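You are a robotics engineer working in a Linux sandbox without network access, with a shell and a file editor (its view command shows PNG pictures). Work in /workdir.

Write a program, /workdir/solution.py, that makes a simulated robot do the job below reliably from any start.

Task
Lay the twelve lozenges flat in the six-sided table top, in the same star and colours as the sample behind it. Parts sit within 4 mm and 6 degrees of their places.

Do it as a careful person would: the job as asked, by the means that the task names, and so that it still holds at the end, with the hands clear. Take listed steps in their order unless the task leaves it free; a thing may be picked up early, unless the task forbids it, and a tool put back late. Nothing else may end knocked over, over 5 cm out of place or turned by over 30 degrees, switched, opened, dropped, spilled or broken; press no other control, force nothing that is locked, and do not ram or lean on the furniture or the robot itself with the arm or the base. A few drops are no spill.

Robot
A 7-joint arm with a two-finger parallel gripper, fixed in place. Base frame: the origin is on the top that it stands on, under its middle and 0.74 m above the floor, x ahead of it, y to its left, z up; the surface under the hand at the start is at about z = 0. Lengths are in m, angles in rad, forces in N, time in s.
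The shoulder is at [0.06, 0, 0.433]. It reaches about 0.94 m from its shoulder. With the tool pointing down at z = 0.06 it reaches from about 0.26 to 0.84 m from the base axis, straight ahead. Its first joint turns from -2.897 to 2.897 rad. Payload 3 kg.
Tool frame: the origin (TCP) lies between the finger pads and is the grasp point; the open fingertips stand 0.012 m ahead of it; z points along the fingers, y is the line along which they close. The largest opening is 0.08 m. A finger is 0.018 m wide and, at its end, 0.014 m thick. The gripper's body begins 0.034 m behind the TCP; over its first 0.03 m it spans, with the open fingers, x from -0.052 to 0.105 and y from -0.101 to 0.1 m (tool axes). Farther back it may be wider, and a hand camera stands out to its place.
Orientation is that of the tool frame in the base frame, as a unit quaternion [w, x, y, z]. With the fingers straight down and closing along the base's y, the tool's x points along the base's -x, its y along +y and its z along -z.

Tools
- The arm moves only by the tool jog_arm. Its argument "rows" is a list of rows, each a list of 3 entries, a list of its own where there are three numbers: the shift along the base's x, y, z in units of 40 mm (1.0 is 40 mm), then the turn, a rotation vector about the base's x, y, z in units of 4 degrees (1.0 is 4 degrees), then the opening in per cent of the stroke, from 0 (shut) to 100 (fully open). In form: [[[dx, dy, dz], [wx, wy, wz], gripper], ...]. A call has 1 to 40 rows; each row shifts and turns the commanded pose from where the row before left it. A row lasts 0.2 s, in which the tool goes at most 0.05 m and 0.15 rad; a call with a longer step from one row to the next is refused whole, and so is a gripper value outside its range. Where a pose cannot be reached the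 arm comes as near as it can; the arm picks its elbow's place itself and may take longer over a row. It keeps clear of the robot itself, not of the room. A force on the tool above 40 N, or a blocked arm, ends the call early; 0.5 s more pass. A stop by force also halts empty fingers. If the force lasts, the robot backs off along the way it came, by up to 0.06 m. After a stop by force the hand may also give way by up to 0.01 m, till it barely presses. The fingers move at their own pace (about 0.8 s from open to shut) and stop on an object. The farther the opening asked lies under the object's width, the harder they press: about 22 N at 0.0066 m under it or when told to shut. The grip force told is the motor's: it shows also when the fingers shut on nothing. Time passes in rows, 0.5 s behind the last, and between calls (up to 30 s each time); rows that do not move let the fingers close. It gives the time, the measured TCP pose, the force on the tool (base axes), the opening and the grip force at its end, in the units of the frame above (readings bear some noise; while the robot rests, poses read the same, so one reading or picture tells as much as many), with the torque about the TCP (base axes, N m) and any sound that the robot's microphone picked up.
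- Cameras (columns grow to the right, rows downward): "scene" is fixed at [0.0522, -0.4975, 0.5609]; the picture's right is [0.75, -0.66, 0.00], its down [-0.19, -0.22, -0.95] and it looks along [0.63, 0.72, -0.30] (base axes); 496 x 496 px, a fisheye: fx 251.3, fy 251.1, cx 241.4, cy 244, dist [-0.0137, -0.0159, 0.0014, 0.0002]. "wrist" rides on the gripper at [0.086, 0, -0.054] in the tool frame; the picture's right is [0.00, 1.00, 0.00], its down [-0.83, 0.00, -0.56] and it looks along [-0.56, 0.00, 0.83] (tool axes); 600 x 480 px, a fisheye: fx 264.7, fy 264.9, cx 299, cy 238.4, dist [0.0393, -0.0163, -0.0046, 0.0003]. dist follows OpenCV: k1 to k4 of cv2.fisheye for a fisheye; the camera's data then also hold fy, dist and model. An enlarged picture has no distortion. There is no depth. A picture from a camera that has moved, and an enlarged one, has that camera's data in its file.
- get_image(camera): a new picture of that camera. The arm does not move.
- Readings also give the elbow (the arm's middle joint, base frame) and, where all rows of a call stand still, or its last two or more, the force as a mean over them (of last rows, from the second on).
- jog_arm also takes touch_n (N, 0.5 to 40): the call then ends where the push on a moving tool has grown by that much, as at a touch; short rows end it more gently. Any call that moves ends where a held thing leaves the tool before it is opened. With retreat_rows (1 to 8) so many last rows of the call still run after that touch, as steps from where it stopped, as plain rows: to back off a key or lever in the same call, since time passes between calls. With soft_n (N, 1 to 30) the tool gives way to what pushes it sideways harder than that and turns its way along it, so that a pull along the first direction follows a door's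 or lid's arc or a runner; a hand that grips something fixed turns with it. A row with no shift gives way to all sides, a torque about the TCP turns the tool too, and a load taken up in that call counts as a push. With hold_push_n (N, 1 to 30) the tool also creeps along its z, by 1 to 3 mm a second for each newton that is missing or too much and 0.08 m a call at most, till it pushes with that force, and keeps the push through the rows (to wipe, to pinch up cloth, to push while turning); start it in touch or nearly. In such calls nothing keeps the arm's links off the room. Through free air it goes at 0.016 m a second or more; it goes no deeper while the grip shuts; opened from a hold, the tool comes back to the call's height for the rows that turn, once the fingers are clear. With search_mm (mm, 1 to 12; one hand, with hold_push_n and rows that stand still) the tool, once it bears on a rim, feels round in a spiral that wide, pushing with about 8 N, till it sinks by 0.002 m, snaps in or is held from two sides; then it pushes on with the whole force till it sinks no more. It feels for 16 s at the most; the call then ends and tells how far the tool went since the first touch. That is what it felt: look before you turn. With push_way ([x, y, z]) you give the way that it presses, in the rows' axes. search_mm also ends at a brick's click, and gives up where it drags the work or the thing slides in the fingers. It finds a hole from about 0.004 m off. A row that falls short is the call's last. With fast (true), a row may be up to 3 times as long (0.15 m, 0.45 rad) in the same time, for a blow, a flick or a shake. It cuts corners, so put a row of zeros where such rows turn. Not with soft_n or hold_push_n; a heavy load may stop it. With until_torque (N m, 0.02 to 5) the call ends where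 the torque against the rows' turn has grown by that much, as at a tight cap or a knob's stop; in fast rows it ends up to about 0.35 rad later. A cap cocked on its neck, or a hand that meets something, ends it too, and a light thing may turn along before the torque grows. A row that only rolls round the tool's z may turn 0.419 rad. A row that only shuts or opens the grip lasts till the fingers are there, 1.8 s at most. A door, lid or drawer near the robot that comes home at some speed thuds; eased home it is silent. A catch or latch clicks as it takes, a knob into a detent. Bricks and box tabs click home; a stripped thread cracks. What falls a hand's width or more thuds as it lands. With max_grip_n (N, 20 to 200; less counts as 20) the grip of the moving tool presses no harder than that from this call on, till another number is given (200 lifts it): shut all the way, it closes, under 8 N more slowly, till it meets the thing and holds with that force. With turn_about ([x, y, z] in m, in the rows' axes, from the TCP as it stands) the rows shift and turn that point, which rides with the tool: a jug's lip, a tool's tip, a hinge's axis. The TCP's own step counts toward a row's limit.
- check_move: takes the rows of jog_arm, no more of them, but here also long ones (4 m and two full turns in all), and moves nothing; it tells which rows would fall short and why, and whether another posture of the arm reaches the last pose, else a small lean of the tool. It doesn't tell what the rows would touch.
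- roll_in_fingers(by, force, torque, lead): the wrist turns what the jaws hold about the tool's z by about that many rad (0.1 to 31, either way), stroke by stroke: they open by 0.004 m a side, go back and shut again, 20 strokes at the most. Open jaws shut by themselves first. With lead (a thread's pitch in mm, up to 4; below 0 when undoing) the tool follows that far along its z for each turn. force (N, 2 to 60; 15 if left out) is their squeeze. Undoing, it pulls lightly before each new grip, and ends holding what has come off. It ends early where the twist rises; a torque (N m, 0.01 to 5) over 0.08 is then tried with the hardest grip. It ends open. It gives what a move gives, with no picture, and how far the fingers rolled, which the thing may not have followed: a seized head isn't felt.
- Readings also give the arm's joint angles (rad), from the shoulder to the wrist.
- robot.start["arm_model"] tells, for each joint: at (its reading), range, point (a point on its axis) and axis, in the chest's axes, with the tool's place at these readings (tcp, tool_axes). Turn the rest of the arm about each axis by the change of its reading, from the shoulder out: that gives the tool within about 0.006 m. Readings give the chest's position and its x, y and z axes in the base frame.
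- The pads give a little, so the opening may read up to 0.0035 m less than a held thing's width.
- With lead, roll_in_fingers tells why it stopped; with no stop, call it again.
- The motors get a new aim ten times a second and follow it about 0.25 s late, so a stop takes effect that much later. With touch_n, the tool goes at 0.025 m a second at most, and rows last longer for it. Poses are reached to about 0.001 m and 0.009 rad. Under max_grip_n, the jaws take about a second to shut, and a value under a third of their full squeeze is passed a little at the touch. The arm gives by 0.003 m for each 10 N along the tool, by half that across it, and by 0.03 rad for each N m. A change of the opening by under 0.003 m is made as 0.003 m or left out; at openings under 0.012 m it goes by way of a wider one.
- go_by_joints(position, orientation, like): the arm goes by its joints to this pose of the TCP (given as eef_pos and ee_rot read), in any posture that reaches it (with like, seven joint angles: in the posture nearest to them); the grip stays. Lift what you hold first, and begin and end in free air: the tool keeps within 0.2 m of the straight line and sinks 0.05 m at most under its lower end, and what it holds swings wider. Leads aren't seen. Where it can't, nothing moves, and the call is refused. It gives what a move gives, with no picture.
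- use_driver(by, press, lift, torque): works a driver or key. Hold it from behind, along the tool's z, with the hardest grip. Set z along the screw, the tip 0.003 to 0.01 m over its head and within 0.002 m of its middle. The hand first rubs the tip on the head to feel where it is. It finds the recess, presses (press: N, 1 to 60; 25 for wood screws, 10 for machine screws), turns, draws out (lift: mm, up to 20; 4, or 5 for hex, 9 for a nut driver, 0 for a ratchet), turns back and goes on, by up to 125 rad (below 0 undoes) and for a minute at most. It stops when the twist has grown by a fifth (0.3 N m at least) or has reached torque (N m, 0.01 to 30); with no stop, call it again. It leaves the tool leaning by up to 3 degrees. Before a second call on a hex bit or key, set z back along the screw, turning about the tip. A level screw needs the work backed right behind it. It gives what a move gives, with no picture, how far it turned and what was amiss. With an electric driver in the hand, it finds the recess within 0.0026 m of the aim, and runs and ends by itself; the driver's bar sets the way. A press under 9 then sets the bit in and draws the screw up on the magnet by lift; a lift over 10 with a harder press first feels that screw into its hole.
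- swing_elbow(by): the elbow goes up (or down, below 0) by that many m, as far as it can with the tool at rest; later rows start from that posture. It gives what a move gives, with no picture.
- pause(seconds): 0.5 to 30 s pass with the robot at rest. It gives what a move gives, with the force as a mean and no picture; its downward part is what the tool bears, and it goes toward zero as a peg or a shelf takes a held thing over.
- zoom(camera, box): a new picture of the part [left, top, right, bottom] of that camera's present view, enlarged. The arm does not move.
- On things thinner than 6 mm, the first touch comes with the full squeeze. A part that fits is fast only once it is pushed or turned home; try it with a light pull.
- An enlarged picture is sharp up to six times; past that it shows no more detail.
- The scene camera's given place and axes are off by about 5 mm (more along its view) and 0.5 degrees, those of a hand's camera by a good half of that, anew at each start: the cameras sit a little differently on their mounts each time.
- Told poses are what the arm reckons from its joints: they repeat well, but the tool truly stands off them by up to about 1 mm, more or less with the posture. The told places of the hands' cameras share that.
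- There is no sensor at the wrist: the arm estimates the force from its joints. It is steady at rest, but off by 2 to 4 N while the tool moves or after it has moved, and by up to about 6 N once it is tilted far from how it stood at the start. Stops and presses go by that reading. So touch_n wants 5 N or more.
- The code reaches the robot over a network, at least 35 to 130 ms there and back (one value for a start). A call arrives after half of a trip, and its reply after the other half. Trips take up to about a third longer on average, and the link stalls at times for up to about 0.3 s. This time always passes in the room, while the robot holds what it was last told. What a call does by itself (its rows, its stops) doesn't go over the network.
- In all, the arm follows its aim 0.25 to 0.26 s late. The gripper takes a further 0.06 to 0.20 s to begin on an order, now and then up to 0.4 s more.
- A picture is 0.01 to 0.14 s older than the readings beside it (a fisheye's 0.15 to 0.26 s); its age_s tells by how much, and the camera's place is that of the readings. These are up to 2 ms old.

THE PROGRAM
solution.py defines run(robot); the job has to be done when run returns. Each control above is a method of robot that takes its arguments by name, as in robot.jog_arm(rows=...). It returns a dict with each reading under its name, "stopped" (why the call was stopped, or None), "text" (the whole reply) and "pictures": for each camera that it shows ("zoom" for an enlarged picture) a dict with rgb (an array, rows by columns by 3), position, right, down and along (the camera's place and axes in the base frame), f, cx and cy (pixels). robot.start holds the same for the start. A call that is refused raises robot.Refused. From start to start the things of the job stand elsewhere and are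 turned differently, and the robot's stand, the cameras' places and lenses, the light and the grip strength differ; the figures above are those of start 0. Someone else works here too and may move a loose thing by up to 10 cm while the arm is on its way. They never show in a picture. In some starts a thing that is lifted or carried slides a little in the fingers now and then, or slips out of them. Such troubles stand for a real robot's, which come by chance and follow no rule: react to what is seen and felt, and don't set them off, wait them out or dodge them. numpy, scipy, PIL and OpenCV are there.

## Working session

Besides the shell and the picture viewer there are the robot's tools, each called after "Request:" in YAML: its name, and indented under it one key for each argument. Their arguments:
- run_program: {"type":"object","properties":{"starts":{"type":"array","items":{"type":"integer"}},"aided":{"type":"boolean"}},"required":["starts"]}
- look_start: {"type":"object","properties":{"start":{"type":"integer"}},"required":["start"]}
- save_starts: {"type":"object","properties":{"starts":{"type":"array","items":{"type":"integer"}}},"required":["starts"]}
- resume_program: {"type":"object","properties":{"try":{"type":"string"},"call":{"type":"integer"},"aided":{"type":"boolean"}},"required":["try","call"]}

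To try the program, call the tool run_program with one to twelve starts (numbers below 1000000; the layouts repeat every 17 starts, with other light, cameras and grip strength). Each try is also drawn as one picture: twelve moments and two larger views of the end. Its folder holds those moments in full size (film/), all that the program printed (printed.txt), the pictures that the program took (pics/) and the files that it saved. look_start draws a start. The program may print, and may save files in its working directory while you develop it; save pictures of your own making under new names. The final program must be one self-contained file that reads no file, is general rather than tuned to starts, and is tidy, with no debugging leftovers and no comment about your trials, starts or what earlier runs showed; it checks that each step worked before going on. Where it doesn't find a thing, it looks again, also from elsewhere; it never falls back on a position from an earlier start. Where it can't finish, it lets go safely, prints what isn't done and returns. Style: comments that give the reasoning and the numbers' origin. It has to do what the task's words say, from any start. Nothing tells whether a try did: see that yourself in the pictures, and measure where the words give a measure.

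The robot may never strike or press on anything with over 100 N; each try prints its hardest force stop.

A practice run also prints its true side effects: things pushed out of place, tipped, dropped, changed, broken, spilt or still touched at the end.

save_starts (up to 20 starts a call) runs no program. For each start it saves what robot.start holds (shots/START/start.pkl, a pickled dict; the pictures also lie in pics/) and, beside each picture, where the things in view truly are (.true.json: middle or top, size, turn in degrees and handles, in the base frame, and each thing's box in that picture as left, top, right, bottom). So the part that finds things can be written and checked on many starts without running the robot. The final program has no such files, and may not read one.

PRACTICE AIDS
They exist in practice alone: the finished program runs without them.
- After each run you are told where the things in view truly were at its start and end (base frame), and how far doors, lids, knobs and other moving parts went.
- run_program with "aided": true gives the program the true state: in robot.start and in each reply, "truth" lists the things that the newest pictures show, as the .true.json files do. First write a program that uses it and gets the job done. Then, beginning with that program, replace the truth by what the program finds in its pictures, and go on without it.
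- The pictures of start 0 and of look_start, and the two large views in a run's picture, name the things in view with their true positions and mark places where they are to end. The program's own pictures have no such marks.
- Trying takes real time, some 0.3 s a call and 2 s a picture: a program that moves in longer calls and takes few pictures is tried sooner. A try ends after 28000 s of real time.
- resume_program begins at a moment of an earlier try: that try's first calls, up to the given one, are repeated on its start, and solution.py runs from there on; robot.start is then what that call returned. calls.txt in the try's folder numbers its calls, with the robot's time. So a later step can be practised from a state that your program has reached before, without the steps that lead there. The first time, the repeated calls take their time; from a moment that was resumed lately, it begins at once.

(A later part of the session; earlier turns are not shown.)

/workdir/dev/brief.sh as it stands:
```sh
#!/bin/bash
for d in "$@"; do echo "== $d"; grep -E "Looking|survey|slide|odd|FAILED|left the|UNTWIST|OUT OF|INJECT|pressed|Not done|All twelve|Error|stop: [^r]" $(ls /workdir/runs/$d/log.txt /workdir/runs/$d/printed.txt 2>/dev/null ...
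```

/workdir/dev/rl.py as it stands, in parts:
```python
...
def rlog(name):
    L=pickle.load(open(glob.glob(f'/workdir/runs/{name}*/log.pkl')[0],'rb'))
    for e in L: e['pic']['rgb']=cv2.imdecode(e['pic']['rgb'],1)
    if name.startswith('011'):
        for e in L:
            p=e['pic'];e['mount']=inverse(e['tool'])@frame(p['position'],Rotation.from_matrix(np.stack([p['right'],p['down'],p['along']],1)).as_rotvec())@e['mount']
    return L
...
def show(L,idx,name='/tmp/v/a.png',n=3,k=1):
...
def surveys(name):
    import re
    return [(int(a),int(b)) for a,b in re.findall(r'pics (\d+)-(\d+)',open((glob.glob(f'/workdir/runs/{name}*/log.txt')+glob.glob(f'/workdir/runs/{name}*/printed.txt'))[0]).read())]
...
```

Request:
run_program:
  starts: [34,36,40,42,44,45,46,47,48,49,50]

```text
start 34: the program ran to its end; ended at 499 s after 389 calls; force stops 0; side effects: none; picture: runs/022_start34/film.png
truly, at the start (base frame, m): maple lozenge middle [0.389, 0.224, 0.009], turned -82.0 degrees; maple lozenge middle [0.248, -0.247, 0.009], turned -69.0 degrees; maple lozenge middle [0.806, 0.12, 0.009], turned -172.0 degrees; maple lozenge middle [0.034, -0.282, 0.009], turned -166.0 degrees; maple lozenge middle [0.678, 0.04, 0.009], turned -147.0 degrees; maple lozenge middle [0.143, -0.352, 0.009], turned 64.0 degrees; walnut lozenge middle [0.525, 0.148, 0.009], turned -47.0 degrees; cherry lozenge middle [0.467, -0.346, 0.009], turned -155.0 degrees; walnut lozenge middle [0.178, -0.157, 0.009], turned -141.0 degrees; cherry lozenge middle [0.706, 0.215, 0.009], turned -44.0 degrees; walnut lozenge middle [0.248, -0.445, 0.009], turned -143.0 degrees; cherry lozenge middle [0.544, 0.297, 0.009], turned -178.0 degrees; sample middle [0.703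, -0.224, 0.144], turned -122.0 degrees; table top middle [0.428, -0.074, 0.01], turned -135.0 degrees
truly, at the end (base frame, m): maple lozenge middle [0.403, 0.016, 0.017], turned -165.0 degrees; maple lozenge middle [0.451, -0.165, 0.017], turned 15.0 degrees; maple lozenge middle [0.517, -0.098, 0.017], turned -105.0 degrees; maple lozenge middle [0.493, -0.008, 0.017], turned -45.0 degrees; maple lozenge middle [0.337, -0.05, 0.017], turned -105.0 degrees; maple lozenge middle [0.361, -0.14, 0.017], turned 135.0 degrees; walnut lozenge middle [0.388, -0.036, 0.017], turned -45.0 degrees; cherry lozenge middle [0.375, -0.088, 0.017], turned -165.0 degrees; walnut lozenge middle [0.478, -0.06, 0.017], turned -165.0 degrees; cherry lozenge middle [0.465, -0.112, 0.017], turned -45.0 degrees; walnut lozenge middle [0.413, -0.125, 0.017], turned -104.0 degrees; cherry lozenge middle [0.441, -0.022, 0.017], turned 74.0 degrees; table top middle [0.427, -0.074, 0.01], turned -135.0 degrees; sample middle [0.703, -0.224, 0.144], turned -122.0 degrees
Looking again: the fingers did not get down beside the lozenge.
All twelve lozenges lie in their places.

start 36: the program ran to its end; ended at 632 s after 493 calls; force stops 0; side effects: none; picture: runs/022_start36/film.png
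truly, at the start (base frame, m): maple lozenge middle [0.143, 0.381, 0.009], turned -74.0 degrees; maple lozenge middle [0.35, 0.0, 0.009], turned -25.0 degrees; maple lozenge middle [0.519, 0.663, 0.009], turned -119.0 degrees; maple lozenge middle [0.218, -0.172, 0.009], turned -105.0 degrees; maple lozenge middle [0.457, 0.512, 0.009], turned -105.0 degrees; maple lozenge middle [0.346, -0.108, 0.009], turned -1.0 degrees; walnut lozenge middle [0.316, 0.508, 0.009], turned -25.0 degrees; cherry lozenge middle [0.455, -0.012, 0.009], turned -93.0 degrees; walnut lozenge middle [0.204, -0.001, 0.009], turned -115.0 degrees; cherry lozenge middle [0.387, 0.672, 0.009], turned 4.0 degrees; walnut lozenge middle [0.557, -0.032, 0.009], turned -99.0 degrees; cherry lozenge middle [0.129, 0.55, 0.009], turned -135.0 degrees; sample middle [0.633, 0.342, 0.144], turned -96.0 degrees; table top middle [0.355, 0.25, 0.01], turned -90.0 degrees
truly, at the end (base frame, m): maple lozenge middle [0.274, 0.203, 0.017], turned -60.0 degrees; maple lozenge middle [0.355, 0.157, 0.017], turned 0.0 degrees; maple lozenge middle [0.436, 0.297, 0.017], turned -60.0 degrees; maple lozenge middle [0.354, 0.343, 0.017], turned 0.0 degrees; maple lozenge middle [0.274, 0.297, 0.017], turned -120.0 degrees; maple lozenge middle [0.435, 0.204, 0.017], turned 60.0 degrees; walnut lozenge middle [0.381, 0.203, 0.017], turned -60.0 degrees; cherry lozenge middle [0.327, 0.296, 0.017], turned -60.0 degrees; walnut lozenge middle [0.381, 0.297, 0.017], turned -120.0 degrees; cherry lozenge middle [0.408, 0.25, 0.017], turned 0.0 degrees; walnut lozenge middle [0.3, 0.249, 0.017], turned 0.0 degrees; cherry lozenge middle [0.327, 0.203, 0.017], turned -120.0 degrees; table top middle [0.355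, 0.25, 0.01], turned -90.0 degrees; sample middle [0.633, 0.342, 0.144], turned -96.0 degrees
Looking again: the move was cut short.
Looking again: the fingers do not hold a lozenge.
Looking again: the move was cut short.
All twelve lozenges lie in their places.

start 40: the program ran to its end; ended at 575 s after 454 calls; force stops 0; side effects: none; picture: runs/022_start40/film.png
truly, at the start (base frame, m): maple lozenge middle [0.209, 0.293, 0.009], turned -49.0 degrees; maple lozenge middle [0.35, -0.2, 0.009], turned -25.0 degrees; maple lozenge middle [0.591, 0.406, 0.009], turned -85.0 degrees; maple lozenge middle [0.146, -0.319, 0.009], turned -81.0 degrees; maple lozenge middle [0.463, 0.295, 0.009], turned -109.0 degrees; maple lozenge middle [0.273, -0.34, 0.009], turned -6.0 degrees; walnut lozenge middle [0.35, 0.3, 0.009], turned -25.0 degrees; cherry lozenge middle [0.469, -0.238, 0.009], turned -67.0 degrees; walnut lozenge middle [0.143, -0.172, 0.009], turned -67.0 degrees; cherry lozenge middle [0.397, 0.442, 0.009], turned -44.0 degrees; walnut lozenge middle [0.573, -0.341, 0.009], turned -91.0 degrees; cherry lozenge middle [0.155, 0.448, 0.009], turned 95.0 degrees; sample middle [0.631, 0.058, 0.144], turned -94.0 degrees; table top middle [0.355, 0.05, 0.01], turned -90.0 degrees
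truly, at the end (base frame, m): maple lozenge middle [0.436, 0.096, 0.017], turned -60.0 degrees; maple lozenge middle [0.354, -0.044, 0.017], turned 0.0 degrees; maple lozenge middle [0.436, 0.003, 0.017], turned -120.0 degrees; maple lozenge middle [0.274, 0.003, 0.017], turned -60.0 degrees; maple lozenge middle [0.274, 0.096, 0.017], turned -120.0 degrees; maple lozenge middle [0.355, 0.143, 0.017], turned 0.0 degrees; walnut lozenge middle [0.381, 0.002, 0.017], turned -60.0 degrees; cherry lozenge middle [0.327, 0.096, 0.017], turned -60.0 degrees; walnut lozenge middle [0.382, 0.097, 0.017], turned -120.0 degrees; cherry lozenge middle [0.409, 0.049, 0.017], turned 0.0 degrees; walnut lozenge middle [0.301, 0.049, 0.017], turned 0.0 degrees; cherry lozenge middle [0.328, 0.002, 0.017], turned 60.0 degrees; sample middle [0.631, 0.058, 0.144], turned -94.0 degrees; table top middle [0.355, 0.049, 0.01], turned -90.0 degrees
Looking again: the table top and its sample were not both found.
Looking again: the fingers do not hold a lozenge.
Looking again: the fingers do not hold a lozenge.
All twelve lozenges lie in their places.

start 42: the program ran to its end; ended at 778 s after 600 calls; force stops 5, the hardest at 40 N; side effects: none; picture: runs/022_start42/film.png
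truly, at the start (base frame, m): maple lozenge middle [0.241, 0.349, 0.009], turned -75.0 degrees; maple lozenge middle [0.351, -0.148, 0.009], turned -18.0 degrees; maple lozenge middle [0.584, 0.475, 0.009], turned 161.0 degrees; maple lozenge middle [0.208, -0.318, 0.009], turned -130.0 degrees; maple lozenge middle [0.508, 0.342, 0.009], turned -113.0 degrees; maple lozenge middle [0.344, -0.256, 0.009], turned 5.0 degrees; walnut lozenge middle [0.358, 0.349, 0.009], turned -30.0 degrees; cherry lozenge middle [0.455, -0.17, 0.009], turned -93.0 degrees; walnut lozenge middle [0.191, -0.163, 0.009], turned -77.0 degrees; cherry lozenge middle [0.403, 0.507, 0.009], turned -66.0 degrees; walnut lozenge middle [0.449, -0.313, 0.009], turned -89.0 degrees; cherry lozenge middle [0.239, 0.492, 0.009], turned -121.0 degrees; sample middle [0.629, 0.035, 0.144], turned -99.0 degrees; table top middle [0.355, 0.1, 0.01], turned -90.0 degrees
truly, at the end (base frame, m): maple lozenge middle [0.355, 0.007, 0.017], turned 180.0 degrees; maple lozenge middle [0.355, 0.194, 0.017], turned 0.0 degrees; maple lozenge middle [0.436, 0.148, 0.017], turned 120.0 degrees; maple lozenge middle [0.274, 0.054, 0.017], turned -60.0 degrees; maple lozenge middle [0.274, 0.147, 0.017], turned -120.0 degrees; maple lozenge middle [0.435, 0.055, 0.017], turned 60.0 degrees; walnut lozenge middle [0.381, 0.054, 0.017], turned -60.0 degrees; cherry lozenge middle [0.408, 0.102, 0.017], turned 0.0 degrees; walnut lozenge middle [0.381, 0.148, 0.017], turned -120.0 degrees; cherry lozenge middle [0.327, 0.055, 0.017], turned -120.0 degrees; walnut lozenge middle [0.301, 0.101, 0.017], turned 0.0 degrees; cherry lozenge middle [0.327, 0.147, 0.017], turned 120.0 degrees; table top middle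 [0.355, 0.101, 0.01], turned -90.0 degrees; sample middle [0.629, 0.035, 0.144], turned -99.0 degrees
Looking again: the move was cut short.
Looking again: a lozenge is not where it was expected.
Looking again: a lozenge is not where it was expected.
Looking again: a lozenge is not where it was expected.
Looking again: a lozenge is not where it was expected.
All twelve lozenges lie in their places.

start 44: the program ran to its end; ended at 431 s after 378 calls; force stops 0; side effects: none; picture: runs/022_start44/film.png
truly, at the start (base frame, m): maple lozenge middle [0.184, 0.396, 0.009], turned -80.0 degrees; maple lozenge middle [0.35, -0.1, 0.009], turned -25.0 degrees; maple lozenge middle [0.52, 0.566, 0.009], turned -113.0 degrees; maple lozenge middle [0.215, -0.26, 0.009], turned -98.0 degrees; maple lozenge middle [0.569, 0.338, 0.009], turned -125.0 degrees; maple lozenge middle [0.325, -0.257, 0.009], turned -3.0 degrees; walnut lozenge middle [0.341, 0.389, 0.009], turned -6.0 degrees; cherry lozenge middle [0.48, -0.091, 0.009], turned -82.0 degrees; walnut lozenge middle [0.193, -0.102, 0.009], turned -120.0 degrees; cherry lozenge middle [0.348, 0.497, 0.009], turned 3.0 degrees; walnut lozenge middle [0.562, -0.236, 0.009], turned -108.0 degrees; cherry lozenge middle [0.183, 0.525, 0.009], turned -92.0 degrees; sample middle [0.664, 0.035, 0.144], turned -100.0 degrees; table top middle [0.355, 0.15, 0.01], turned -90.0 degrees
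truly, at the end (base frame, m): maple lozenge middle [0.274, 0.197, 0.017], turned -120.0 degrees; maple lozenge middle [0.354, 0.057, 0.017], turned 0.0 degrees; maple lozenge middle [0.354, 0.243, 0.017], turned -179.0 degrees; maple lozenge middle [0.273, 0.103, 0.017], turned -60.0 degrees; maple lozenge middle [0.435, 0.103, 0.017], turned -120.0 degrees; maple lozenge middle [0.435, 0.197, 0.017], turned 120.0 degrees; walnut lozenge middle [0.3, 0.15, 0.017], turned 0.0 degrees; cherry lozenge middle [0.408, 0.15, 0.017], turned -180.0 degrees; walnut lozenge middle [0.382, 0.196, 0.017], turned -120.0 degrees; cherry lozenge middle [0.327, 0.196, 0.017], turned -60.0 degrees; walnut lozenge middle [0.382, 0.103, 0.017], turned -60.0 degrees; cherry lozenge middle [0.327, 0.104, 0.017], turned -120.0 degrees; table top middle [0.354, 0.15, 0.01], turned -90.0 degrees; sample middle [0.664, 0.035, 0.144], turned -100.0 degrees
All twelve lozenges lie in their places.

start 45: the program ran to its end; ended at 470 s after 371 calls; force stops 0; side effects: none; picture: runs/022_start45/film.png
truly, at the start (base frame, m): maple lozenge middle [0.229, 0.346, 0.009], turned -61.0 degrees; maple lozenge middle [0.35, -0.15, 0.009], turned -25.0 degrees; maple lozenge middle [0.558, 0.489, 0.009], turned -145.0 degrees; maple lozenge middle [0.198, -0.306, 0.009], turned -117.0 degrees; maple lozenge middle [0.463, 0.343, 0.009], turned -92.0 degrees; maple lozenge middle [0.327, -0.302, 0.009], turned -13.0 degrees; walnut lozenge middle [0.353, 0.35, 0.009], turned -18.0 degrees; cherry lozenge middle [0.457, -0.183, 0.009], turned -92.0 degrees; walnut lozenge middle [0.196, -0.149, 0.009], turned -93.0 degrees; cherry lozenge middle [0.367, 0.48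, 0.009], turned -16.0 degrees; walnut lozenge middle [0.553, -0.213, 0.009], turned -76.0 degrees; cherry lozenge middle [0.116, 0.423, 0.009], turned -96.0 degrees; sample middle [0.657, 0.207, 0.144], turned -89.0 degrees; table top middle [0.355, 0.1, 0.01], turned -90.0 degrees
truly, at the end (base frame, m): maple lozenge middle [0.435, 0.054, 0.017], turned -120.0 degrees; maple lozenge middle [0.435, 0.147, 0.017], turned -59.0 degrees; maple lozenge middle [0.273, 0.053, 0.017], turned 120.0 degrees; maple lozenge middle [0.354, 0.194, 0.017], turned 0.0 degrees; maple lozenge middle [0.354, 0.007, 0.017], turned 180.0 degrees; maple lozenge middle [0.273, 0.147, 0.017], turned 60.0 degrees; walnut lozenge middle [0.38, 0.054, 0.017], turned -60.0 degrees; cherry lozenge middle [0.326, 0.146, 0.017], turned -60.0 degrees; walnut lozenge middle [0.38, 0.148, 0.017], turned -120.0 degrees; cherry lozenge middle [0.409, 0.1, 0.017], turned 0.0 degrees; walnut lozenge middle [0.3, 0.1, 0.017], turned 0.0 degrees; cherry lozenge middle [0.327, 0.054, 0.017], turned -120.0 degrees; table top middle [0.355, 0.1, 0.01], turned -90.0 degrees; sample middle [0.657, 0.207, 0.144], turned -89.0 degrees
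Looking again: the move was cut short.
All twelve lozenges lie in their places.

start 46: the program ran to its end; ended at 450 s after 376 calls; force stops 1, the hardest at 40 N; side effects: none; picture: runs/022_start46/film.png
truly, at the start (base frame, m): maple lozenge middle [0.164, 0.3, 0.009], turned -40.0 degrees; maple lozenge middle [0.351, -0.193, 0.009], turned -18.0 degrees; maple lozenge middle [0.451, 0.471, 0.009], turned -87.0 degrees; maple lozenge middle [0.132, -0.325, 0.009], turned -129.0 degrees; maple lozenge middle [0.554, 0.25, 0.009], turned -86.0 degrees; maple lozenge middle [0.307, -0.322, 0.009], turned 6.0 degrees; walnut lozenge middle [0.405, 0.327, 0.009], turned -17.0 degrees; cherry lozenge middle [0.483, -0.204, 0.009], turned -68.0 degrees; walnut lozenge middle [0.191, -0.187, 0.009], turned -89.0 degrees; cherry lozenge middle [0.35, 0.449, 0.009], turned -3.0 degrees; walnut lozenge middle [0.443, -0.368, 0.009], turned -106.0 degrees; cherry lozenge middle [0.151, 0.433, 0.009], turned -83.0 degrees; table top middle [0.355, 0.05, 0.01], turned -90.0 degrees
truly, at the end (base frame, m): maple lozenge middle [0.436, 0.097, 0.017], turned -60.0 degrees; maple lozenge middle [0.354, -0.043, 0.017], turned 0.0 degrees; maple lozenge middle [0.273, 0.096, 0.017], turned -120.0 degrees; maple lozenge middle [0.274, 0.003, 0.017], turned -60.0 degrees; maple lozenge middle [0.436, 0.004, 0.017], turned -120.0 degrees; maple lozenge middle [0.355, 0.143, 0.017], turned 0.0 degrees; walnut lozenge middle [0.3, 0.05, 0.017], turned 0.0 degrees; cherry lozenge middle [0.409, 0.051, 0.017], turned 0.0 degrees; walnut lozenge middle [0.381, 0.097, 0.017], turned -121.0 degrees; cherry lozenge middle [0.327, 0.097, 0.017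], turned -60.0 degrees; walnut lozenge middle [0.382, 0.003, 0.017], turned -60.0 degrees; cherry lozenge middle [0.328, 0.003, 0.017], turned -120.0 degrees; table top middle [0.355, 0.05, 0.01], turned -90.0 degrees; sample middle [0.665, -0.062, 0.144], turned -99.0 degrees
All twelve lozenges lie in their places.

start 47: the program ran to its end; ended at 436 s after 356 calls; force stops 0; side effects: none; picture: runs/022_start47/film.png
truly, at the start (base frame, m): maple lozenge middle [0.235, 0.29, 0.009], turned -67.0 degrees; maple lozenge middle [0.346, -0.187, 0.009], turned 101.0 degrees; maple lozenge middle [0.539, 0.432, 0.009], turned -92.0 degrees; maple lozenge middle [0.132, -0.298, 0.009], turned -88.0 degrees; maple lozenge middle [0.493, 0.286, 0.009], turned -105.0 degrees; maple lozenge middle [0.267, -0.361, 0.009], turned -28.0 degrees; walnut lozenge middle [0.352, 0.295, 0.009], turned -16.0 degrees; cherry lozenge middle [0.472, -0.198, 0.009], turned -106.0 degrees; walnut lozenge middle [0.227, -0.189, 0.009], turned -109.0 degrees; cherry lozenge middle [0.385, 0.459, 0.009], turned 7.0 degrees; walnut lozenge middle [0.415, -0.376, 0.009], turned -119.0 degrees; cherry lozenge middle [0.275, 0.451, 0.009], turned -89.0 degrees; sample middle [0.659, -0.026, 0.144], turned -83.0 degrees; table top middle [0.355, 0.05, 0.01], turned -90.0 degrees
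truly, at the end (base frame, m): maple lozenge middle [0.436, 0.097, 0.017], turned -60.0 degrees; maple lozenge middle [0.273, 0.004, 0.017], turned 120.0 degrees; maple lozenge middle [0.435, 0.003, 0.017], turned -120.0 degrees; maple lozenge middle [0.355, 0.144, 0.017], turned 0.0 degrees; maple lozenge middle [0.354, -0.043, 0.017], turned 180.0 degrees; maple lozenge middle [0.274, 0.096, 0.017], turned 60.0 degrees; walnut lozenge middle [0.381, 0.004, 0.017], turned -60.0 degrees; cherry lozenge middle [0.408, 0.05, 0.017], turned 0.0 degrees; walnut lozenge middle [0.3, 0.05, 0.017], turned 0.0 degrees; cherry lozenge middle [0.327, 0.097, 0.017], turned -60.0 degrees; walnut lozenge middle [0.382, 0.097, 0.017], turned -120.0 degrees; cherry lozenge middle [0.327, 0.003, 0.017], turned -120.0 degrees; table top middle [0.354, 0.05, 0.01], turned -90.0 degrees; sample middle [0.659, -0.026, 0.144], turned -83.0 degrees
All twelve lozenges lie in their places.

start 48: the program ran to its end; ended at 559 s after 456 calls; force stops 0; side effects: none; picture: runs/022_start48/film.png
truly, at the start (base frame, m): maple lozenge middle [0.038, 0.306, 0.009], turned -23.0 degrees; maple lozenge middle [0.46, 0.035, 0.009], turned 20.0 degrees; maple lozenge middle [0.084, 0.578, 0.009], turned -53.0 degrees; maple lozenge middle [0.436, -0.188, 0.009], turned -74.0 degrees; maple lozenge middle [0.189, 0.469, 0.009], turned -49.0 degrees; maple lozenge middle [0.58, -0.09, 0.009], turned 37.0 degrees; walnut lozenge middle [0.106, 0.389, 0.009], turned 20.0 degrees; cherry lozenge middle [0.58, 0.199, 0.009], turned -59.0 degrees; walnut lozenge middle [0.365, -0.07, 0.009], turned -40.0 degrees; cherry lozenge middle [0.011, 0.484, 0.009],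 turned 30.0 degrees; walnut lozenge middle [0.677, 0.023, 0.009], turned -36.0 degrees; cherry lozenge middle [-0.104, 0.361, 0.009], turned -65.0 degrees; sample middle [0.446, 0.45, 0.144], turned -51.0 degrees; table top middle [0.286, 0.216, 0.01], turned -45.0 degrees
truly, at the end (base frame, m): maple lozenge middle [0.376, 0.241, 0.017], turned -75.0 degrees; maple lozenge middle [0.262, 0.126, 0.017], turned -15.0 degrees; maple lozenge middle [0.22, 0.282, 0.017], turned -135.0 degrees; maple lozenge middle [0.196, 0.192, 0.017], turned 105.0 degrees; maple lozenge middle [0.31, 0.307, 0.017], turned -15.0 degrees; maple lozenge middle [0.352, 0.15, 0.017], turned 45.0 degrees; walnut lozenge middle [0.338, 0.203, 0.017], turned -15.0 degrees; cherry lozenge middle [0.3, 0.165, 0.017], turned -75.0 degrees; walnut lozenge middle [0.248, 0.178, 0.017], turned 45.0 degrees; cherry lozenge middle [0.324, 0.255, 0.017], turned 45.0 degrees; walnut lozenge middle [0.272, 0.268, 0.017], turned 105.0 degrees; cherry lozenge middle [0.234, 0.229, 0.017], turned -15.0 degrees; sample middle [0.446, 0.45, 0.144], turned -51.0 degrees; table top middle [0.286, 0.216, 0.01], turned -45.0 degrees
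Looking again: the fingers do not hold a lozenge.
Looking again: the move was cut short.
All twelve lozenges lie in their places.

start 49: the program ran to its end; ended at 396 s after 327 calls; force stops 0; side effects: none; picture: runs/022_start49/film.png
truly, at the start (base frame, m): maple lozenge middle [0.241, 0.297, 0.009], turned -86.0 degrees; maple lozenge middle [0.349, -0.181, 0.009], turned -18.0 degrees; maple lozenge middle [0.519, 0.436, 0.009], turned -122.0 degrees; maple lozenge middle [0.209, -0.341, 0.009], turned -123.0 degrees; maple lozenge middle [0.49, 0.296, 0.009], turned -105.0 degrees; maple lozenge middle [0.34, -0.323, 0.009], turned 2.0 degrees; walnut lozenge middle [0.365, 0.289, 0.009], turned -34.0 degrees; cherry lozenge middle [0.456, -0.197, 0.009], turned -96.0 degrees; walnut lozenge middle [0.212, -0.187, 0.009], turned -101.0 degrees; cherry lozenge middle [0.372, 0.472, 0.009], turned -43.0 degrees; walnut lozenge middle [0.55, -0.276, 0.009], turned -78.0 degrees; cherry lozenge middle [0.173, 0.433, 0.009], turned -96.0 degrees; sample middle [0.619, 0.019, 0.144], turned -89.0 degrees; table top middle [0.355, 0.05, 0.01], turned -90.0 degrees
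truly, at the end (base frame, m): maple lozenge middle [0.273, 0.097, 0.017], turned -120.0 degrees; maple lozenge middle [0.354, 0.143, 0.017], turned 0.0 degrees; maple lozenge middle [0.435, 0.004, 0.017], turned -120.0 degrees; maple lozenge middle [0.273, 0.003, 0.017], turned -60.0 degrees; maple lozenge middle [0.354, -0.043, 0.017], turned 180.0 degrees; maple lozenge middle [0.435, 0.097, 0.017], turned 120.0 degrees; walnut lozenge middle [0.38, 0.004, 0.017], turned -60.0 degrees; cherry lozenge middle [0.327, 0.096, 0.017], turned -61.0 degrees; walnut lozenge middle [0.381, 0.097, 0.017], turned 60.0 degrees; cherry lozenge middle [0.408, 0.05, 0.017], turned 180.0 degrees; walnut lozenge middle [0.3, 0.049, 0.017], turned 0.0 degrees; cherry lozenge middle [0.326, 0.003, 0.017], turned -120.0 degrees; sample middle [0.619, 0.019, 0.144], turned -89.0 degrees; table top middle [0.354, 0.05, 0.01], turned -90.0 degrees
All twelve lozenges lie in their places.

start 50: the program ran to its end; ended at 1021 s after 510 calls; force stops 0; side effects: none; picture: runs/022_start50/film.png
truly, at the start (base frame, m): maple lozenge middle [0.141, 0.319, 0.009], turned -93.0 degrees; maple lozenge middle [0.345, -0.09, 0.009], turned -86.0 degrees; maple lozenge middle [0.467, 0.568, 0.009], turned -104.0 degrees; maple lozenge middle [0.219, -0.239, 0.009], turned -88.0 degrees; maple lozenge middle [0.505, 0.39, 0.009], turned -122.0 degrees; maple lozenge middle [0.32, -0.257, 0.009], turned -90.0 degrees; walnut lozenge middle [0.343, 0.384, 0.009], turned -4.0 degrees; cherry lozenge middle [0.443, -0.12, 0.009], turned -106.0 degrees; walnut lozenge middle [0.21, -0.111, 0.009], turned -101.0 degrees; cherry lozenge middle [0.348, 0.546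, 0.009], turned -9.0 degrees; walnut lozenge middle [0.457, -0.259, 0.009], turned -95.0 degrees; cherry lozenge middle [0.196, 0.564, 0.009], turned -134.0 degrees; sample middle [0.664, 0.061, 0.144], turned -94.0 degrees; table top middle [0.355, 0.15, 0.01], turned -90.0 degrees
truly, at the end (base frame, m): maple lozenge middle [0.435, 0.102, 0.017], turned -120.0 degrees; maple lozenge middle [0.414, -0.042, 0.009], turned -65.0 degrees; maple lozenge middle [0.274, 0.196, 0.017], turned -120.0 degrees; maple lozenge middle [0.274, 0.103, 0.017], turned -60.0 degrees; maple lozenge middle [0.354, 0.243, 0.017], turned -180.0 degrees; maple lozenge middle [0.355, 0.056, 0.017], turned 0.0 degrees; walnut lozenge middle [0.343, 0.384, 0.009], turned -4.0 degrees; cherry lozenge middle [0.444, -0.12, 0.009], turned -106.0 degrees; walnut lozenge middle [0.21, -0.111, 0.009], turned -101.0 degrees; cherry lozenge middle [0.348, 0.546, 0.009], turned -9.0 degrees; walnut lozenge middle [0.457, -0.259, 0.009], turned -95.0 degrees; cherry lozenge middle [0.196, 0.564, 0.009], turned -134.0 degrees; table top middle [0.355, 0.15, 0.01], turned -90.0 degrees; sample middle [0.664, 0.061, 0.144], turned -94.0 degrees
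Looking again: the move was cut short.
Not done: 7 of the twelve places are not filled.
```

```bash
cd /workdir; dev/brief.sh 022_start50 022_start42 022_start46 022_start34 022_start40
```

```text
== 022_start50
survey 0 pics 0-10 call 28 t=41 pieces 12 [6, 3, 3] open 12 minsup 0.99
     [call 107] stop: row 6: the held thing left the tool;  [0.4152, 0.0358, 0.07] [-0.2, 0.8, -1.7] 0.0128 [0.11, 0.51, 0.02, 2.73, 0.
Looking again: the move was cut short.
survey 0 pics 28-38 call 137 t=186 pieces 11 [5, 3, 3] open 9 minsup 0.97
survey 0 pics 49-59 call 213 t=313 pieces 11 [5, 3, 3] open 7 minsup 0.91
survey 1 pics 60-70 call 244 t=384 pieces 11 [5, 3, 3] open 7 minsup 0.97
survey 2 pics 71-82 call 277 t=461 pieces 11 [5, 3, 3] open 7 minsup 0.95
survey 3 pics 83-94 call 309 t=535 pieces 11 [5, 3, 3] open 7 minsup 0.98
survey 4 pics 95-106 call 342 t=611 pieces 11 [5, 3, 3] open 7 minsup 0.96
survey 5 pics 107-118 call 375 t=687 pieces 11 [5, 3, 3] open 7 minsup 0.95
survey 6 pics 119-130 call 407 t=761 pieces 11 [5, 3, 3] open 7 minsup 0.97
survey 7 pics 131-142 call 440 t=836 pieces 11 [5, 3, 3] open 7 minsup 0.97
survey 8 pics 143-154 call 473 t=913 pieces 11 [5, 3, 3] open 7 minsup 0.95
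survey 9 pics 155-166 call 505 t=987 pieces 11 [5, 3, 3] open 7 minsup 0.95
Not done: 7 of the twelve places are not filled.
== 022_start42
survey 0 pics 0-10 call 28 t=39 pieces 12 [6, 3, 3] open 12 minsup 0.92
     [call 43] stop: row 14: the held thing left the tool; the command [0.3652, 0.0739, 0.0694] [1.2, -1.5, 0.1] 0.0 [0.2, 0.5, -0.02, 
Looking again: the move was cut short.
survey 0 pics 13-23 call 74 t=107 pieces 12 [6, 3, 3] open 12 minsup 0.93
   odd piece wood 0 [397.3, 122.6, 25.1] yaw 128.6 tilt 0.0 sup 0.93 
slide by 46.1 tilt 0 call 74
      pressed: wanted [40.2, 24.5] went [6.4, 3.7, -0.1] force [1.1, -1.1, -0.3]
Looking again: a lozenge is not where it was expected.
survey 0 pics 26-36 call 118 t=172 pieces 12 [6, 3, 3] open 12 minsup 0.93
   odd piece wood 0 [398.9, 123.7, 25.1] yaw 128.5 tilt 0.0 sup 0.93 
slide by 44.9 tilt 0 call 118
      pressed: wanted [39.5, 24.3] went [26.3, 15.4, -0.1] force [1.8, -2.1, 0.5]
Looking again: a lozenge is not where it was expected.
survey 1 pics 39-49 call 162 t=241 pieces 12 [6, 3, 3] open 12 minsup 0.93
   odd piece wood 0 [409.4, 129.6, 25.1] yaw 126.3 tilt 0.0 sup 0.96 
slide by 32.9 tilt 0 call 162
      pressed: wanted [29.2, 18.1] went [28.1, 18.2, 0.0] force [-0.1, -3.3, 7.1]
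Looking again: a lozenge is not where it was expected.
survey 2 pics 52-63 call 208 t=313 pieces 12 [6, 3, 3] open 12 minsup 0.90
   odd piece wood 0 [424.4, 139.9, 25.2] yaw 122.5 tilt 0.0 sup 0.94 
slide by 15.0 tilt 0 call 208
      pressed: wanted [14.3, 7.2] went [4.7, 1.6, -0.2] force [1.7, -1.0, 3.4]
slide by 6.0 tilt 0 call 220
      pressed: wanted [13.5, 7.6] went [5.5, 2.8, 0.0] force [1.9, -1.7, 0.4]
Looking again: a lozenge is not where it was expected.
survey 3 pics 68-79 call 264 t=392 pieces 12 [6, 3, 3] open 12 minsup 0.94
   odd piece wood 0 [426.1, 141.5, 25.2] yaw 122.2 tilt 0.0 sup 0.99 
slide by 12.4 tilt 0 call 264
      pressed: wanted [11.6, 7.1] went [3.1, 1.8, 0.0] force [2.0, -2.0, 1.6]
slide by 9.7 tilt 0 call 277
      pressed: wanted [9.5, 6.3] went [10.7, 7.2, 0.0] force [1.5, -1.0, 8.3]
slide by 2.9 tilt 0 call 445
      pressed: wanted [-0.0, 5.3] went [0.4, 5.6, 0.0] force [1.3, -3.0, 7.1]
slide by 2.0 tilt 0 call 500
      pressed: wanted [-2.0, 1.8] went [-0.9, 1.5, 0.0] force [3.7, -3.6, 8.5]
slide by 2.8 tilt 0 call 511
      pressed: wanted [3.9, 1.3] went [3.7, 1.3, 0.0] force [-0.1, -2.9, 9.1]
survey 0 pics 145-155 call 596 t=765 pieces 12 [6, 3, 3] open 0 minsup 0.89
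All twelve lozenges lie in their places.
== 022_start46
survey 0 pics 0-10 call 28 t=40 pieces 12 [6, 3, 3] open 12 minsup 0.96
slide by 2.4 tilt 0 call 227
      pressed: wanted [2.7, -3.1] went [3.1, -2.2, -0.2] force [-1.5, 4.0, 10.4]
slide by 1.8 tilt 0 call 240
      pressed: wanted [2.0, -2.4] went [1.7, -1.7, -0.3] force [-1.8, 2.3, 7.0]
slide by 1.6 tilt 0 call 298
      pressed: wanted [-2.2, -2.5] went [-2.0, -2.0, -0.2] force [1.1, 2.3, 6.8]
survey 0 pics 80-90 call 373 t=437 pieces 12 [6, 3, 3] open 0 minsup 0.87
All twelve lozenges lie in their places.
== 022_start34
survey 0 pics 0-10 call 28 t=42 pieces 12 [6, 3, 3] open 12 minsup 0.98
Looking again: the fingers did not get down beside the lozenge.
survey 0 pics 67-77 call 309 t=380 pieces 12 [6, 3, 3] open 1 minsup 0.93
survey 0 pics 87-97 call 385 t=486 pieces 12 [6, 3, 3] open 0 minsup 0.92
All twelve lozenges lie in their places.
== 022_start40
Looking again: the table top and its sample were not both found.
survey 1 pics 6-16 call 45 t=62 pieces 12 [6, 3, 3] open 12 minsup 0.87
     [call 100] stop: row 3: the held thing left the tool;  [0.3502, -0.2005, 0.0699] [1.8, 1.4, -0.2] 0.0182 [-0.6, 0.51, 0.0, 2.74, 0
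    held #27 FAILED w 0.0182 sup [[1.0, 1.0]]
Looking again: the fingers do not hold a lozenge.
survey 0 pics 28-38 call 130 t=175 pieces 12 [6, 3, 3] open 10 minsup 0.92
     [call 367] stop: row 3: the held thing left the tool;  [0.468, -0.2386, 0.0699] [1.3, -0.7, 0.6] 0.042 [-0.59, 0.61, 0.03, 2.39, -
    held #88 FAILED w 0.042 sup [[1.0, 1.0]]
Looking again: the fingers do not hold a lozenge.
survey 0 pics 89-99 call 397 t=484 pieces 12 [6, 3, 3] open 1 minsup 0.93
survey 0 pics 105-115 call 450 t=562 pieces 12 [6, 3, 3] open 0 minsup 0.93
All twelve lozenges lie in their places.
```

```bash
cd /workdir/dev; export OMP_NUM_THREADS=1 OPENBLAS_NUM_THREADS=1; python - <<'EOF'
from rl import *
L=rlog('022_start50');a,b=surveys('022_start50')[1]
show(L,range(a+1,a+5),n=2)
EOF
```

```text
(no output)
```

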